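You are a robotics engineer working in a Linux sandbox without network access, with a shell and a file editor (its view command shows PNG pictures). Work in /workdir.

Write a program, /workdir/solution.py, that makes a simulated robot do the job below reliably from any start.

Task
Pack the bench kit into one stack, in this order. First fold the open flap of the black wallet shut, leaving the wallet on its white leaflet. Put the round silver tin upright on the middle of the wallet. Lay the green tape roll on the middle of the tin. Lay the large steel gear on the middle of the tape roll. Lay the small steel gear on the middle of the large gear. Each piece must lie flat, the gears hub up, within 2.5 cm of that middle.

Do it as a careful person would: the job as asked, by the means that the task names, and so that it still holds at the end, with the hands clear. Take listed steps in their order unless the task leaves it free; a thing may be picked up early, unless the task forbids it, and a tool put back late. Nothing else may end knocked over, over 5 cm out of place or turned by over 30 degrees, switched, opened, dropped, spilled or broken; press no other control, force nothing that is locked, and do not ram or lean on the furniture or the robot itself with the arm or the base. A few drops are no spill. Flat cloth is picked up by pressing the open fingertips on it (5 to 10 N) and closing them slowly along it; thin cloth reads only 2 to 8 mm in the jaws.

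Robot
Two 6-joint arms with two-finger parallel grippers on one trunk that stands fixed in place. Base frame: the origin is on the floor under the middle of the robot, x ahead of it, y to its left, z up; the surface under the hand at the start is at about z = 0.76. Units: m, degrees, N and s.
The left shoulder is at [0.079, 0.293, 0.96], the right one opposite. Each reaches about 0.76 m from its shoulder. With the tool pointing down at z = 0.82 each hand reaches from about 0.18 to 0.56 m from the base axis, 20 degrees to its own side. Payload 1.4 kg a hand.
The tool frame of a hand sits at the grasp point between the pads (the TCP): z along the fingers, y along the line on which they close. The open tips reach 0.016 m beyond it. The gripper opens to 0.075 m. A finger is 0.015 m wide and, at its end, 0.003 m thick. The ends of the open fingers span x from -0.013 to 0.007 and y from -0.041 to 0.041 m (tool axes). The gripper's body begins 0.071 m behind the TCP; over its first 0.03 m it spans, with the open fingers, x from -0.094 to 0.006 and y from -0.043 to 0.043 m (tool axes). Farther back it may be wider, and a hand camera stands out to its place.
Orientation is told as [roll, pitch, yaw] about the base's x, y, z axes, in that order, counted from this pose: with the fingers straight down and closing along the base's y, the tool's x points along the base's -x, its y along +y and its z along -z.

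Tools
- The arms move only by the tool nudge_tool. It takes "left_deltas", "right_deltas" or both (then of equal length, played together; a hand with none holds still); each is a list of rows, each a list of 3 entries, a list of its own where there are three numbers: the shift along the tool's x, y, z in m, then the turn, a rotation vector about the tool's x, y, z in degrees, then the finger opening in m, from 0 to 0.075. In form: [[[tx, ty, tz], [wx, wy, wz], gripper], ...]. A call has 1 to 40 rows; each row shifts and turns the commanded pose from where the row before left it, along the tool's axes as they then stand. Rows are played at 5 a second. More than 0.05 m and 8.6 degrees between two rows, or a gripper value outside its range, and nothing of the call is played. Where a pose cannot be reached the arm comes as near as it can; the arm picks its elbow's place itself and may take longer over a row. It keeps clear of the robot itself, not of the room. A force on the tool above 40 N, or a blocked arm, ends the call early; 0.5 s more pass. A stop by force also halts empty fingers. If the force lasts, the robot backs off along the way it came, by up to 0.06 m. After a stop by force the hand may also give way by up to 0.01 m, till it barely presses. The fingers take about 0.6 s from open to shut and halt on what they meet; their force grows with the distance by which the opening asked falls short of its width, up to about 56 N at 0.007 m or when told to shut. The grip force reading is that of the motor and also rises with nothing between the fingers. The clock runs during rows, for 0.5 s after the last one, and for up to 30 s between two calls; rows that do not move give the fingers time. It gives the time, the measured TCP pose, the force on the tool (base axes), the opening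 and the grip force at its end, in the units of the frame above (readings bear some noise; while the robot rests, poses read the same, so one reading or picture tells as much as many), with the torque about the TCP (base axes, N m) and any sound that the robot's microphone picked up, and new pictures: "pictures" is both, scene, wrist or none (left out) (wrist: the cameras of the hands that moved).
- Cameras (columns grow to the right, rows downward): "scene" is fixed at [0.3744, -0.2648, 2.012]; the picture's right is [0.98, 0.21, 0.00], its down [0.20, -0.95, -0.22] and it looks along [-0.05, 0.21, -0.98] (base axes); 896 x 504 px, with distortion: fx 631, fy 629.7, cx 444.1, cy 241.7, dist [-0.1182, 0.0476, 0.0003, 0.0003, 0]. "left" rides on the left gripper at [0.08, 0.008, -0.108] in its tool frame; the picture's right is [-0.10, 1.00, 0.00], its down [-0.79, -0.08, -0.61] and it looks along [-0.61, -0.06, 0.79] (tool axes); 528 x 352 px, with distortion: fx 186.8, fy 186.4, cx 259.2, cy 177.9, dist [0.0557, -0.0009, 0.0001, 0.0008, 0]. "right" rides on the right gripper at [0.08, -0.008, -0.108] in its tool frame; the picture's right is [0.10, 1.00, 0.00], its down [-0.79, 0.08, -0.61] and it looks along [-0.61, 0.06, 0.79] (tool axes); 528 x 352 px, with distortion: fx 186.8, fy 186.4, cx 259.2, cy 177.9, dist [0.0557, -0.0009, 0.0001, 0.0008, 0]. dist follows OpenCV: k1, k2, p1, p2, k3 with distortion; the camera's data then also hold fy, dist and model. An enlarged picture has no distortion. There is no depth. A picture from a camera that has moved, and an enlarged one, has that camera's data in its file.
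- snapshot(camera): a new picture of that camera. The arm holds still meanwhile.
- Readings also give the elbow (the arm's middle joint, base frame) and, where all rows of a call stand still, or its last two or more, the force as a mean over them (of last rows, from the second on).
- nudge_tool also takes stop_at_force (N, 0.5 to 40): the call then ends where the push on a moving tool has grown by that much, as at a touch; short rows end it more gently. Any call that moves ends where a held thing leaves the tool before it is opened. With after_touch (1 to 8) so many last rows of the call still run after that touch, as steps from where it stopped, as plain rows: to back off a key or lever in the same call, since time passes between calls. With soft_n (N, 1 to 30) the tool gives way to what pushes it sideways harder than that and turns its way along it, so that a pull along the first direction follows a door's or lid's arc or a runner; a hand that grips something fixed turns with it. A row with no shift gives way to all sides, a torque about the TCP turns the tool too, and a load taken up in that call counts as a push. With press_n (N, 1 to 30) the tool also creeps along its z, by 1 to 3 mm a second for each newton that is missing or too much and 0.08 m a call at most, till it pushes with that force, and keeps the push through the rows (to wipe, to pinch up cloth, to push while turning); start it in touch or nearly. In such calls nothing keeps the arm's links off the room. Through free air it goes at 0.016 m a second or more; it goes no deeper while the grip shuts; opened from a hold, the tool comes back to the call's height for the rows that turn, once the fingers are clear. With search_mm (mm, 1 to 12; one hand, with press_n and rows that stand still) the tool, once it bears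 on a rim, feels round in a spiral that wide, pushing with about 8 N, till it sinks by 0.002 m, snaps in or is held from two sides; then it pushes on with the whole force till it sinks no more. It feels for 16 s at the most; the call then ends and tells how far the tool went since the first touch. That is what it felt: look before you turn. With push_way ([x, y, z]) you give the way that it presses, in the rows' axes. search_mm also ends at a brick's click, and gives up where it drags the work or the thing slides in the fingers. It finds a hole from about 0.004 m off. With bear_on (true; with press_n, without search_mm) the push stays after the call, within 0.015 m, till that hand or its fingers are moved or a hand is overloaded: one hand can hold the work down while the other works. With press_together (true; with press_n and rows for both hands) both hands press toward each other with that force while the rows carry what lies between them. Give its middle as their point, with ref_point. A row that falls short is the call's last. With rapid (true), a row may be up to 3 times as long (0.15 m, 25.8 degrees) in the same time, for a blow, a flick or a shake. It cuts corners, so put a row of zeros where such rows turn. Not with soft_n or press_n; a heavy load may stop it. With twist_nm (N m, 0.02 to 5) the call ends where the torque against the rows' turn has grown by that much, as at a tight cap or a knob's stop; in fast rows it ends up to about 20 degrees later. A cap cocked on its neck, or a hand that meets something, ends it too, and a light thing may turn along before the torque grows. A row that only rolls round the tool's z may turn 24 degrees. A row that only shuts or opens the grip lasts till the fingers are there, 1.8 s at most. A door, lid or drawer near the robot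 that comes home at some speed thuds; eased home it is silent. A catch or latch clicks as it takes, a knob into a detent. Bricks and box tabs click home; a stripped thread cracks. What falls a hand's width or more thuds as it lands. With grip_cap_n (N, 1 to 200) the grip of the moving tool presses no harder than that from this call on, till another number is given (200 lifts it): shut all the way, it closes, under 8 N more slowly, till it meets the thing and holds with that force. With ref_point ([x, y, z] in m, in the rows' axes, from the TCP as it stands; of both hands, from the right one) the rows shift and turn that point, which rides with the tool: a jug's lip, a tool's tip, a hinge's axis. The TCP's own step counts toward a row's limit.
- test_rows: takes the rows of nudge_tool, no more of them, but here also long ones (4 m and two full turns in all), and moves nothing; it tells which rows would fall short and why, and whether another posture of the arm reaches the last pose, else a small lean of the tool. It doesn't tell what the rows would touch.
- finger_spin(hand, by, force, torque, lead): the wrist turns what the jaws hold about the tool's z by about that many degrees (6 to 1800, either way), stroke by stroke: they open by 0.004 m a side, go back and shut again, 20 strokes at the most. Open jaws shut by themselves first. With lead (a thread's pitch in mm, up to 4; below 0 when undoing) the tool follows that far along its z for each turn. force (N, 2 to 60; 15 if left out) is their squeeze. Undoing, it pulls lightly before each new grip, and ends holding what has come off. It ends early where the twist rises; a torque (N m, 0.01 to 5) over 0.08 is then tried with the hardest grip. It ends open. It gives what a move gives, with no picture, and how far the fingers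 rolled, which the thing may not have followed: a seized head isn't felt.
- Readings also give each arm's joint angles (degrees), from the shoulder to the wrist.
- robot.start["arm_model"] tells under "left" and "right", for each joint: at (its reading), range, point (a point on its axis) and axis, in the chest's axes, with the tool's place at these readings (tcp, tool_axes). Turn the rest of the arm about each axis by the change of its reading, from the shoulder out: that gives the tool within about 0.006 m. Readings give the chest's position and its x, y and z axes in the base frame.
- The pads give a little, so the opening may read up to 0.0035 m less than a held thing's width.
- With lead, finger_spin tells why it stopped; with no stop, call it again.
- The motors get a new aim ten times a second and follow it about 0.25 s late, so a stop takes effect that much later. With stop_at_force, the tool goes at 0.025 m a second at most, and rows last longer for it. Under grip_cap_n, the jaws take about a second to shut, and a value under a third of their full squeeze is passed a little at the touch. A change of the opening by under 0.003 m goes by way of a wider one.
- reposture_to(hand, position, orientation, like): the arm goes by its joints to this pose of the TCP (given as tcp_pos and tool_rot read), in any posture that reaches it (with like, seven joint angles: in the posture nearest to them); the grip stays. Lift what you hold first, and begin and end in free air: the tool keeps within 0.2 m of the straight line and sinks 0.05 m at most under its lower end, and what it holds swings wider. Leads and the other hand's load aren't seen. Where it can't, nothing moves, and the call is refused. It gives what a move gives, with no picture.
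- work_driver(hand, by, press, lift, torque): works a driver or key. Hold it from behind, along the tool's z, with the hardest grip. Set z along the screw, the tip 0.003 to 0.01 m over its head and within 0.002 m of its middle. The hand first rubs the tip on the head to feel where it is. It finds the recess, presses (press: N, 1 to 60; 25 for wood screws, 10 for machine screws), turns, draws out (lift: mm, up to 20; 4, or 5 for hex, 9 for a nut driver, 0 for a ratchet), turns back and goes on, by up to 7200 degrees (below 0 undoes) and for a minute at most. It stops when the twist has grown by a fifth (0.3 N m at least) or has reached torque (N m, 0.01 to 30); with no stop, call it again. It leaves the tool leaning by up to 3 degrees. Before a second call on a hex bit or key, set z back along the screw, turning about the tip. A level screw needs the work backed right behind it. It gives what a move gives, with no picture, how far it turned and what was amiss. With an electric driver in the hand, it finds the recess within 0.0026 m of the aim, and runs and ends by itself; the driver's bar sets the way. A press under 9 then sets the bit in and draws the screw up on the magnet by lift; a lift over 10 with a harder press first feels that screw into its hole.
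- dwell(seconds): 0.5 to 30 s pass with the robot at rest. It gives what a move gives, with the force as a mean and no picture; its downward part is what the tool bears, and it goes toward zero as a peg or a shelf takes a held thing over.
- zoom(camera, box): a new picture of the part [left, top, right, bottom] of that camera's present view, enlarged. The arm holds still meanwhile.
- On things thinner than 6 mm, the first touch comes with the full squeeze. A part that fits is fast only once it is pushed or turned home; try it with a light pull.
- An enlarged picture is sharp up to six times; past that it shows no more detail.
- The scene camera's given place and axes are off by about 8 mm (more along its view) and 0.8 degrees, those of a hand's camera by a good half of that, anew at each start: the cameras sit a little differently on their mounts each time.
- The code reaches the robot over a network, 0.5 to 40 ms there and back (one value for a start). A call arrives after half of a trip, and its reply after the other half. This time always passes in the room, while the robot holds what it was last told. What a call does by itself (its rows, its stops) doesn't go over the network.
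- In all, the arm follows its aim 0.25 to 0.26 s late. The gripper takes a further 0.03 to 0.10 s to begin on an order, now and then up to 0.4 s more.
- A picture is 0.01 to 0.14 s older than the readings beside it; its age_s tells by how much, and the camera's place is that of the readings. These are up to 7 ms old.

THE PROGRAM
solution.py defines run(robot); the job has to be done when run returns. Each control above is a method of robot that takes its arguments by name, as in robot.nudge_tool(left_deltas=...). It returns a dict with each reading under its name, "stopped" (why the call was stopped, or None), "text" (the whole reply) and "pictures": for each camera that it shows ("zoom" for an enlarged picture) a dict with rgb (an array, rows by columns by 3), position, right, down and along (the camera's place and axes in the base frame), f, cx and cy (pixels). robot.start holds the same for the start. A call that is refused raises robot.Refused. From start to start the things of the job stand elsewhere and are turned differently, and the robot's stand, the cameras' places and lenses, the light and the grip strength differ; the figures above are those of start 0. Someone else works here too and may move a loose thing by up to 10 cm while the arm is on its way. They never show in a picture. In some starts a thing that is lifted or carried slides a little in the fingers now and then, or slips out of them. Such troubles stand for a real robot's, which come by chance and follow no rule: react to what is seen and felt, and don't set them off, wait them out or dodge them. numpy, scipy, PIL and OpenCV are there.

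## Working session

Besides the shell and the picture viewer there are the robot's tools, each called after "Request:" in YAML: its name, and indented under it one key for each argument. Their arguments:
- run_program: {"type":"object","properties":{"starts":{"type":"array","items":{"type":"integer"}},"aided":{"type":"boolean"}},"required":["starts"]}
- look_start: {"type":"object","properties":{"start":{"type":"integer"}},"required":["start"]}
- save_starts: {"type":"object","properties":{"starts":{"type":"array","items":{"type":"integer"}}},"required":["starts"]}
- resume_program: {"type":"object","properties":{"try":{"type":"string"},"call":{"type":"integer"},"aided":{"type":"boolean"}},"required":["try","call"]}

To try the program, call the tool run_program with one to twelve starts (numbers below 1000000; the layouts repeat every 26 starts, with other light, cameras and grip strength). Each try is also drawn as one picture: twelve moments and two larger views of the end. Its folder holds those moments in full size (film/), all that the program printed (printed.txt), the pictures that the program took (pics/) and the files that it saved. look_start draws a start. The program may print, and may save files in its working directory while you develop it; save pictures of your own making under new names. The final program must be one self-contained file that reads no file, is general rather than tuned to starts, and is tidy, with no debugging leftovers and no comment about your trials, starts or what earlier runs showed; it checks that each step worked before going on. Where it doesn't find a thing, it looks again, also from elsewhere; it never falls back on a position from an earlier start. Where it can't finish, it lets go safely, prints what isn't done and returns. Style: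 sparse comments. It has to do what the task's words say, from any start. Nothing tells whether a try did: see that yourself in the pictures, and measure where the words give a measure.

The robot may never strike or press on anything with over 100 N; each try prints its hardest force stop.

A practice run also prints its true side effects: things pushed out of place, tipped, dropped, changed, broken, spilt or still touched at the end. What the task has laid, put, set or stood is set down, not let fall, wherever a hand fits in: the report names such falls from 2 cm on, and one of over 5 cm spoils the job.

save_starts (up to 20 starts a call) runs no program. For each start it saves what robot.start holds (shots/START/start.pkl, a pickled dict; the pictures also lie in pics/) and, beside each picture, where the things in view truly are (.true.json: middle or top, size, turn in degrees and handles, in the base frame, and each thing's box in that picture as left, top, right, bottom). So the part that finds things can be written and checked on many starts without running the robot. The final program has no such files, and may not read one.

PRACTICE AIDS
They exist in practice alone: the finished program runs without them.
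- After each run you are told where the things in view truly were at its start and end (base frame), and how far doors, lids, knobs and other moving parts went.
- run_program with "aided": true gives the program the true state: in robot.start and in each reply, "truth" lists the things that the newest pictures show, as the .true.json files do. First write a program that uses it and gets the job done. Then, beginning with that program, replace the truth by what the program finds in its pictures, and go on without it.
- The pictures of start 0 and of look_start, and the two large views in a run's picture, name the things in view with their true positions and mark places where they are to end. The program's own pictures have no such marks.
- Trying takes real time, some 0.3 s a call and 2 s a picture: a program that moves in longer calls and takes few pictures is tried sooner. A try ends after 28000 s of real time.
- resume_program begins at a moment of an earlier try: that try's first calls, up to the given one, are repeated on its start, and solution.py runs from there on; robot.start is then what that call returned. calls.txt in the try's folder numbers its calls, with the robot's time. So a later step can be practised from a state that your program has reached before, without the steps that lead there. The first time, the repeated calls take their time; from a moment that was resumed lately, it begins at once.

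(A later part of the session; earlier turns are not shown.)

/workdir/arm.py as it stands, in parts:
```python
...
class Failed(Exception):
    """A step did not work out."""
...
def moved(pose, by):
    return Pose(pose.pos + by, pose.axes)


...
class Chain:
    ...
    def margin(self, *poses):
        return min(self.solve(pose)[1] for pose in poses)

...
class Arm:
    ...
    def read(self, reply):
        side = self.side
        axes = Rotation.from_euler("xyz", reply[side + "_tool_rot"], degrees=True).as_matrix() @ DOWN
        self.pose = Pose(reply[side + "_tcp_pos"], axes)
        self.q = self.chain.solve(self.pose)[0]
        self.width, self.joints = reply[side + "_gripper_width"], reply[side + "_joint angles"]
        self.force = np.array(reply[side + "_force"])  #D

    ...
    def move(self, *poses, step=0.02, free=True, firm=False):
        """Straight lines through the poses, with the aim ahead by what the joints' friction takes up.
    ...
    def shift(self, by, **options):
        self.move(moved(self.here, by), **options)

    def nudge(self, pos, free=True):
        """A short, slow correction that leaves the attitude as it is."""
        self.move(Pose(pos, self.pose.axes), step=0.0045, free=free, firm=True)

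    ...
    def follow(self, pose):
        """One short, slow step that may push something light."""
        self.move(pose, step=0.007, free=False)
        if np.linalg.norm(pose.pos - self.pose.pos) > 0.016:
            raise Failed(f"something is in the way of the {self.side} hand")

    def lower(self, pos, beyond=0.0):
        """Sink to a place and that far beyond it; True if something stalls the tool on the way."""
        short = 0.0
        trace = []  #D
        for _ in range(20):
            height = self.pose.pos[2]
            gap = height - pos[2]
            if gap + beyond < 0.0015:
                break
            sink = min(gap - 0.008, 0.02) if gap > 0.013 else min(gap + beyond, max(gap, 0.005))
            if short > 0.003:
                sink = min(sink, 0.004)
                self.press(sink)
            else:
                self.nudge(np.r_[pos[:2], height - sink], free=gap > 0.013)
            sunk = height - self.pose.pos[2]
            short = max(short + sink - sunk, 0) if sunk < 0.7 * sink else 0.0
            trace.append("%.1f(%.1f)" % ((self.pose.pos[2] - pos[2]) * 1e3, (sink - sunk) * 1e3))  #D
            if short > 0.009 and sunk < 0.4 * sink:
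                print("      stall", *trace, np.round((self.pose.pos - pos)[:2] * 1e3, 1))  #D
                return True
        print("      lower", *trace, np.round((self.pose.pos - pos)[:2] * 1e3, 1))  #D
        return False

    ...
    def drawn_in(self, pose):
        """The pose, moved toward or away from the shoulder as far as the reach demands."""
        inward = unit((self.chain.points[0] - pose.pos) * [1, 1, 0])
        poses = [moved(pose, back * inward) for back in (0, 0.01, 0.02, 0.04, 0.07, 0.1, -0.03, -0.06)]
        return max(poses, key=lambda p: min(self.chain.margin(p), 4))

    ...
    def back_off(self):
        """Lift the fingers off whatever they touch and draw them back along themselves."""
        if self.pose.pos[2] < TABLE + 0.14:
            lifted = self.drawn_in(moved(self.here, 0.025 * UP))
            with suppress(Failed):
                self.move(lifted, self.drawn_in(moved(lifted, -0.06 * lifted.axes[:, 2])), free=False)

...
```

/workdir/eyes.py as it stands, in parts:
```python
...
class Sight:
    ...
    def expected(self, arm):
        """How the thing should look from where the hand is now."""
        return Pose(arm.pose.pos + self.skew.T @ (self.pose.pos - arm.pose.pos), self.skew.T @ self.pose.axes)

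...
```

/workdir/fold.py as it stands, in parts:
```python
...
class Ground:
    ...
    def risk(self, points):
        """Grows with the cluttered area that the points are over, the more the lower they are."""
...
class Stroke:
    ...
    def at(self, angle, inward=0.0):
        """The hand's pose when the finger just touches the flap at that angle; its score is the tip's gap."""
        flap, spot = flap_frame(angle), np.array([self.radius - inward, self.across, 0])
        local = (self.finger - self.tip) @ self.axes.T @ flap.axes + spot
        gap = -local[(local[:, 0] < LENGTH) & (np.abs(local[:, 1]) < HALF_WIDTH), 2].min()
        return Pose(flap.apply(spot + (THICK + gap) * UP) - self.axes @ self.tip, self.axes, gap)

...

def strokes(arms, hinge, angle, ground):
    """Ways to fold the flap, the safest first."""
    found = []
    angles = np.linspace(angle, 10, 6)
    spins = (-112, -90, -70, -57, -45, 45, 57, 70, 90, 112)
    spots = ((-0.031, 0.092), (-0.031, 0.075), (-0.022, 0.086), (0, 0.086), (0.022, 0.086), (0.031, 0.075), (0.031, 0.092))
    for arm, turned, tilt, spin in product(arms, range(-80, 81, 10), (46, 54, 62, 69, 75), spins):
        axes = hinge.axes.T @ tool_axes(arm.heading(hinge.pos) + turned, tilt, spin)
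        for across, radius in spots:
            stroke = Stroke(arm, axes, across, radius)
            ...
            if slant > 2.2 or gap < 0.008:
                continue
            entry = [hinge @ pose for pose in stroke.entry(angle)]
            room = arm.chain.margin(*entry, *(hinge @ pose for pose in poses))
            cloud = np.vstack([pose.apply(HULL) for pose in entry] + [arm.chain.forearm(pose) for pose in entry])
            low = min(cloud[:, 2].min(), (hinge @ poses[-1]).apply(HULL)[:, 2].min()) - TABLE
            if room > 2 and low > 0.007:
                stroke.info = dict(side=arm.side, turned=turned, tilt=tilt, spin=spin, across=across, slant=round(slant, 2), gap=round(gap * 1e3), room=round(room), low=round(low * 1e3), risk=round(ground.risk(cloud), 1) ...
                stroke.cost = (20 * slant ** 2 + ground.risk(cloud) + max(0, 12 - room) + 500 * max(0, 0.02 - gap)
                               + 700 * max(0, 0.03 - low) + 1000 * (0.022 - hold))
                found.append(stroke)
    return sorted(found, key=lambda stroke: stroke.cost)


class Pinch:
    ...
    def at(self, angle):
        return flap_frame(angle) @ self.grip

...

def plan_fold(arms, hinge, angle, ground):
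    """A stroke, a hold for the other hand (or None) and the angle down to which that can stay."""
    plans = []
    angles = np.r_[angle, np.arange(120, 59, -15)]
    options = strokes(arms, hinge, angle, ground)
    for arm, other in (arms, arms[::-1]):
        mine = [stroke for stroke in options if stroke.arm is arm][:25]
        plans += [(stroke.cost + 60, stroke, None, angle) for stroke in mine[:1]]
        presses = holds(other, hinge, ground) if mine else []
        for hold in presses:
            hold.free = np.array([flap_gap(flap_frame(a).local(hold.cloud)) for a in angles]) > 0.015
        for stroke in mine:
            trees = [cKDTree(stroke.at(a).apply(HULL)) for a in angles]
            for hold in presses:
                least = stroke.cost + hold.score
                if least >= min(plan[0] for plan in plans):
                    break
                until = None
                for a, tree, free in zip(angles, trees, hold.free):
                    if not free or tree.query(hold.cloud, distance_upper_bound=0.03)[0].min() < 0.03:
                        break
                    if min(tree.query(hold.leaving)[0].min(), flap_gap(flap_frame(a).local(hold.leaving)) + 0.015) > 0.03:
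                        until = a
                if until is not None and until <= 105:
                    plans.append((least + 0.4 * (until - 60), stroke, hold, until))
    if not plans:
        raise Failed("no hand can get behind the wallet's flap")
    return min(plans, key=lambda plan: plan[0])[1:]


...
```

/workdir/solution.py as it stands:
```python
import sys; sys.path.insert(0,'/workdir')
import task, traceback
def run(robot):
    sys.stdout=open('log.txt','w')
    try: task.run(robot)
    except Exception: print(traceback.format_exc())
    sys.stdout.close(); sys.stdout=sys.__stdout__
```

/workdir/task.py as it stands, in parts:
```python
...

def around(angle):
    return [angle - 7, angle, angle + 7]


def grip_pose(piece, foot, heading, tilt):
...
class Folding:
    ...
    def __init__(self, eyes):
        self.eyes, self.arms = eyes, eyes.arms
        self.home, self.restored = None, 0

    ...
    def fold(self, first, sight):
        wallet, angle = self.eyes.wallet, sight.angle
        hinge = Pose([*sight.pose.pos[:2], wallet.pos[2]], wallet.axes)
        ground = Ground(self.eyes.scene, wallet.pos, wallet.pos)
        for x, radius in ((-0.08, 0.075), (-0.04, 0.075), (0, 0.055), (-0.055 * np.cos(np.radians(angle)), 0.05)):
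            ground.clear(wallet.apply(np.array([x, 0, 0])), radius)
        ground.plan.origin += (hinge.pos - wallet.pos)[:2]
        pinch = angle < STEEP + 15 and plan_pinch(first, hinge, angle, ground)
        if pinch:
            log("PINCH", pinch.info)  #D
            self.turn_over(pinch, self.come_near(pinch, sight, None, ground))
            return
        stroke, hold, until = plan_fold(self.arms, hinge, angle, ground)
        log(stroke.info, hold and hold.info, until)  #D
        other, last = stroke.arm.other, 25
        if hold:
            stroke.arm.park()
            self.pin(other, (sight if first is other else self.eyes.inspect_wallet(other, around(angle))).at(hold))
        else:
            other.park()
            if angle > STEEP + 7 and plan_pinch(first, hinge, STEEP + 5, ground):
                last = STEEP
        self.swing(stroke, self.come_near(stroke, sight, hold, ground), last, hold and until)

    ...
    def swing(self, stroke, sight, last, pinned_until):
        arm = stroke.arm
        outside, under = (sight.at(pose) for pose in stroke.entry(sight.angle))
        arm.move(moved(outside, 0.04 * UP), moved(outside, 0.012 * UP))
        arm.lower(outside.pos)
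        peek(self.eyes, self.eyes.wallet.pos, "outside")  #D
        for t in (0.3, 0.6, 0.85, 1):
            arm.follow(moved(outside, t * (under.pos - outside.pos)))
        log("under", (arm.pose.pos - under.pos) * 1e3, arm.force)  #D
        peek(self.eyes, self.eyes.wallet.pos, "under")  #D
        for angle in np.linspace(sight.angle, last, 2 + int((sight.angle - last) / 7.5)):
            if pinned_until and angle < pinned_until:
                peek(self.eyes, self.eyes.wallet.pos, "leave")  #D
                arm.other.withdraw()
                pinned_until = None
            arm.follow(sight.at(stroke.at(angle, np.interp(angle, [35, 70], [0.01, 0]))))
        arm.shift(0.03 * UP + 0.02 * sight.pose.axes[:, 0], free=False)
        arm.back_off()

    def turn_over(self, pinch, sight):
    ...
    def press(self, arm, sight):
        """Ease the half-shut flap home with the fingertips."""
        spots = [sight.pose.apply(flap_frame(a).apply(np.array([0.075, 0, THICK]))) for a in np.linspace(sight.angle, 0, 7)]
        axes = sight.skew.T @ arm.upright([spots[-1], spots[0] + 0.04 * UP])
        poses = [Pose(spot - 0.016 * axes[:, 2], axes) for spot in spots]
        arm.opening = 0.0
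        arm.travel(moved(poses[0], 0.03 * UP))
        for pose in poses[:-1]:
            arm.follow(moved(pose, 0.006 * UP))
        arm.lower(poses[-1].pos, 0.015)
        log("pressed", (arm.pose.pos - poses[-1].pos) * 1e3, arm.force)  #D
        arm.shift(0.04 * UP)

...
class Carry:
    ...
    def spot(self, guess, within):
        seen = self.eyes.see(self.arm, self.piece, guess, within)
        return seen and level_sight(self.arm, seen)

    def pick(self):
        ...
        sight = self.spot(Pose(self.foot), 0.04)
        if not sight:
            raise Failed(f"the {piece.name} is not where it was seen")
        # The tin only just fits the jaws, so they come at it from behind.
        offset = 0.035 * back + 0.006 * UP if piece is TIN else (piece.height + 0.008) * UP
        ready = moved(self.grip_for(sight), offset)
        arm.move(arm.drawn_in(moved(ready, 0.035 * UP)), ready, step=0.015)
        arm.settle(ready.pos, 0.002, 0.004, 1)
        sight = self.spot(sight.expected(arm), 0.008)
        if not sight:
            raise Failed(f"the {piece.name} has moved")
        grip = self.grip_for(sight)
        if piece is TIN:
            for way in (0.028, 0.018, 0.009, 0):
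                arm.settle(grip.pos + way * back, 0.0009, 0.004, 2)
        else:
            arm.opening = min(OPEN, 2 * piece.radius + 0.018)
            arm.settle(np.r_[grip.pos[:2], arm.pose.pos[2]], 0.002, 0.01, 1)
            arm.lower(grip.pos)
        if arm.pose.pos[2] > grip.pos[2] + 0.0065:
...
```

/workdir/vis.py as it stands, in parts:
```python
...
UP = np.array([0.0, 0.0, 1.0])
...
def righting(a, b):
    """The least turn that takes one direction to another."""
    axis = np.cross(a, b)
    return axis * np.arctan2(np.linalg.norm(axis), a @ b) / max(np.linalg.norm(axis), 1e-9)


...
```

View /workdir/runs/036_start107/m.png

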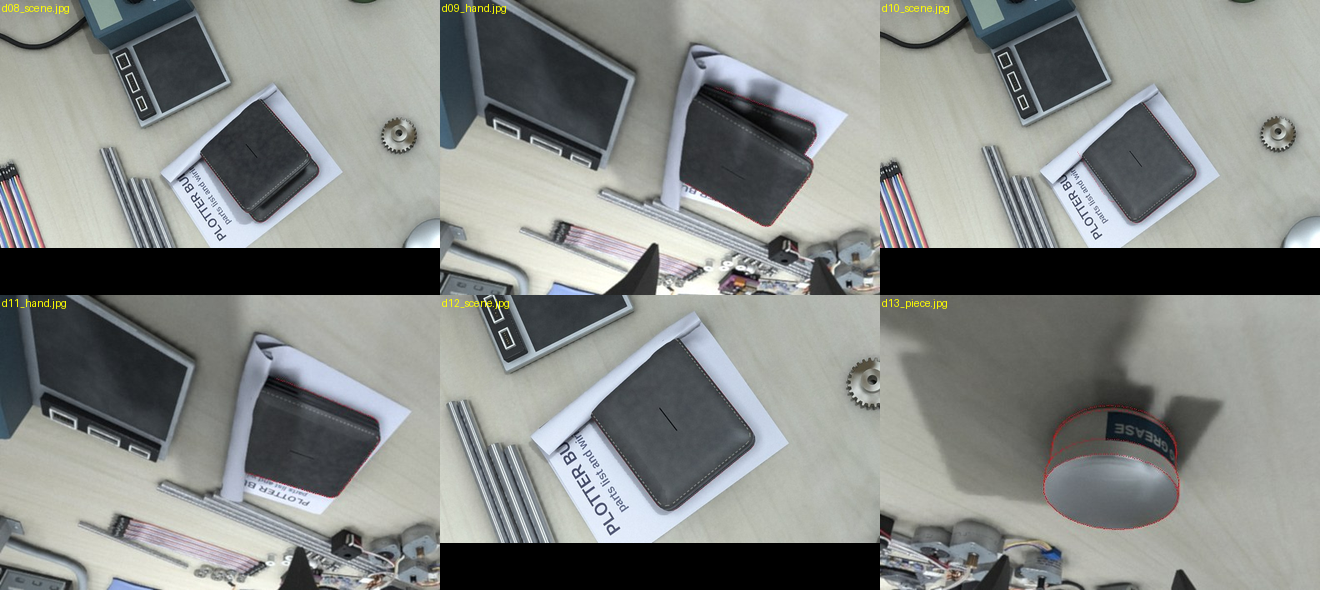

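```bash
cd /workdir && python3 - <<'EOF'
s=open('task.py').read()
def rep(a,b,n=1):
    global s
    assert s.count(a)==n,(a,s.count(a))
    s=s.replace(a,b)
rep('''def around(angle):
    return [angle - 7, angle, angle + 7]
''','''def around(angle):
    """The angles that a flap may have by now; it rises when the base is pressed down."""
    return angle + np.arange(-28, 8, 7)
''')
rep("self.home, self.restored = None, 0","self.home, self.restored, self.room = None, 0, 0")
rep("plan_fold(self.arms, hinge, angle, ground)","plan_fold(self.arms, hinge, angle, ground, self.room)")
rep('''        arm.move(moved(outside, 0.04 * UP), moved(outside, 0.012 * UP))
''','''        if arm.chain.margin(outside, under) < 2.5:
            self.room = stroke.room + 5
            raise Failed("the flap is farther off than it seemed")
        arm.move(arm.drawn_in(moved(outside, 0.04 * UP)), moved(outside, 0.012 * UP))
''')
rep('''            arm.follow(sight.at(stroke.at(angle, np.interp(angle, [35, 70], [0.01, 0]))))
        arm.shift(0.03 * UP + 0.02 * sight.pose.axes[:, 0], free=False)
        arm.back_off()
''','''            pose = sight.at(stroke.at(angle, np.interp(angle, [35, 70], [0.01, 0])))
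            if arm.chain.margin(pose) < 3:
                self.room = stroke.room + 5
                break
            arm.follow(pose)
        arm.move(arm.drawn_in(moved(arm.here, 0.03 * UP + 0.02 * sight.pose.axes[:, 0])), free=False)
        arm.back_off()
        arm.other.back_off()
''')
rep("        arm.lower(poses[-1].pos, 0.015)\n","        arm.lower(poses[-1].pos, 0.015, 0.0015)\n")
rep('''        sight = self.spot(sight.expected(arm), 0.008)
        if not sight:
            raise Failed(f"the {piece.name} has moved")
''','''        first, sight = sight, self.spot(sight.expected(arm), 0.008)
        if not sight or np.linalg.norm(righting(*(s.expected(arm).axes[:, 2] for s in (first, sight)))) > 0.12:
            raise Failed(f"the {piece.name} has moved")
''')
open('task.py','w').write(s)

s=open('arm.py').read()
rep('''    def nudge(self, pos, free=True):''','''    def nudge(self, pos, free=True, step=0.0045):''')
rep("step=0.0045, free=free, firm=True)","step=step, free=free, firm=True)")
rep("def lower(self, pos, beyond=0.0):","def lower(self, pos, beyond=0.0, step=0.0045):")
rep("self.nudge(np.r_[pos[:2], height - sink], free=gap > 0.013)","self.nudge(np.r_[pos[:2], height - sink], gap > 0.013, step)")
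open('arm.py','w').write(s)

s=open('fold.py').read()
rep('''def strokes(arms, hinge, angle, ground):
    """Ways to fold the flap, the safest first."""''','''def strokes(arms, hinge, angle, ground, wanted):
    """Ways to fold the flap, the safest first; wanted is the room that the joints should have."""''')
rep('''                stroke.cost = (20 * slant ** 2 + ground.risk(cloud) + max(0, 12 - room) + 500 * max(0, 0.02 - gap)
                               + 700 * max(0, 0.03 - low) + 1000 * (0.022 - hold))
''','''                stroke.room = room
                stroke.cost = (20 * slant ** 2 + ground.risk(cloud) + 500 * max(0, 0.02 - gap) + 700 * max(0, 0.03 - low)
                               + 1000 * (0.022 - hold) + np.interp(room, [2, 10, 16], [25, 5, 0]) + 10 * max(0, wanted - room))
''')
rep("def plan_fold(arms, hinge, angle, ground):","def plan_fold(arms, hinge, angle, ground, room):")
rep("options = strokes(arms, hinge, angle, ground)","options = strokes(arms, hinge, angle, ground, room)")
open('fold.py','w').write(s)
EOF
grep -h "^see" runs/03[4-6]_*/log.txt | wc -l; python3 - <<'EOF'
import glob,re,numpy as np
for f in sorted(glob.glob('/workdir/runs/03[2-6]_*/log.txt')):
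    L=[l for l in open(f) if l.startswith(('PLAN','see'))]
    for i,l in enumerate(L[:-2]):
        if l.startswith('PLAN') and L[i+1].startswith('see') and L[i+2].startswith('see'):
            a,b=[np.array([float(x) for x in re.findall(r'-?\d+\.?\d*',s.split('lean')[1])]) for s in L[i+1:i+3]]
            if np.linalg.norm(a-b)>3: print(f[14:-8],L[i+1].strip(),'|',L[i+2].strip())
EOF
cat build.py
```

```text
766
033_start11 see large gear 0.759 off [ -4.7 -12.5  11. ] lean [ 3.  -4.6] | see large gear 0.489 off [24.9 16.5  9.1] lean [ 4.  12.7]
033_start22 see large gear 0.771 off [ 5.4 -3.5 -1. ] lean [-1.3 -0. ] | see large gear 0.215 off [ 7.3 -7.8 11.1] lean [-6.6  4.1]
033_start3 see large gear 0.729 off [1.  9.2 7.3] lean [ 0.3 -2.2] | see large gear 0.603 off [20.6 -9.3  5.1] lean [ 1.5 14.7]
036_start122 see green tape roll 0.956 off [-5.1  0.3 -5.4] lean [-2.7  2.3] | see green tape roll 0.755 off [-3.5  3.9 14.6] lean [14.3 18.9]
import re, ast, sys
HEAD = '''"""Folds the wallet shut, then stacks the tin, the tape roll and both gears on it.

Things are found by fitting edge models to the scene picture, and measured again with the
camera of the hand that is about to touch them. Lengths are in metres.
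"""
from contextlib import suppress
from copy import copy
from functools import cached_property
from itertools import chain, product

import cv2
import numpy as np
from scipy.ndimage import gaussian_filter1d
from scipy.spatial import cKDTree
from scipy.spatial.transform import Rotation

'''
parts=[]
for m in 'vis srch wal arm fold eyes task'.split():
    lines=[l for l in open(f'/workdir/{m}.py').read().splitlines() if not l.rstrip().endswith('#D') and not re.match(r'(from|import) ',l)]
    parts.append('\n'.join(lines).strip('\n'))
text=HEAD+'\n\n\n'.join(parts)+'\n'
text=re.sub(r'\n{4,}','\n\n\n',text)
tree=ast.parse(text)
names=[n.id for n in ast.walk(tree) if isinstance(n,ast.Name) and isinstance(n.ctx,ast.Load)]+[n.attr for n in ast.walk(tree) if isinstance(n,ast.Attribute) and isinstance(n.ctx,ast.Load)]
for n in ast.walk(tree):
    if isinstance(n,(ast.FunctionDef,ast.ClassDef)) and n.name not in names and not n.name.startswith('__'): print('unused def',n.name)
    if isinstance(n,ast.Name) and isinstance(n.ctx,ast.Store) and n.id not in names and n.id!='_': print('unused name',n.id,n.lineno)
    if isinstance(n,ast.Attribute) and isinstance(n.ctx,ast.Store) and n.attr not in names: print('unused attr',n.attr,n.lineno)
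    if isinstance(n,ast.ExceptHandler) and n.name and not any(isinstance(k,ast.Name) and k.id==n.name for k in ast.walk(n)): print('unused exc',n.lineno)
for w in ('log','peek','record','fail'):
    if w in [n.id for n in ast.walk(tree) if isinstance(n,ast.Name)]: print('debug left:',w)
for i,l in enumerate(text.splitlines(),1):
    if len(l)>125: print('long',i,len(l))
open(sys.argv[1] if len(sys.argv)>1 else '/workdir/built.py','w').write(text)
print(len(text.splitlines()),'lines')
```

```bash
cd /workdir && python3 build.py /workdir/solution.py; grep -nE "tamper|peek|log\(|print\(|#D" solution.py | grep -v "np.log"; python3 -c "import solution"; cat runs/035_start18/printed.txt | head
```

```text
long 1071 127
1859 lines
1849:        print("The wallet is shut and all four pieces are stacked on it.")
1852:            print(f"Not done: keeping the wallet in its place on the leaflet (it has slid {100 * slid:.0f} cm).")
1855:        print(f"Not done: {', '.join(steps[job.done:])} ({error}).")
```

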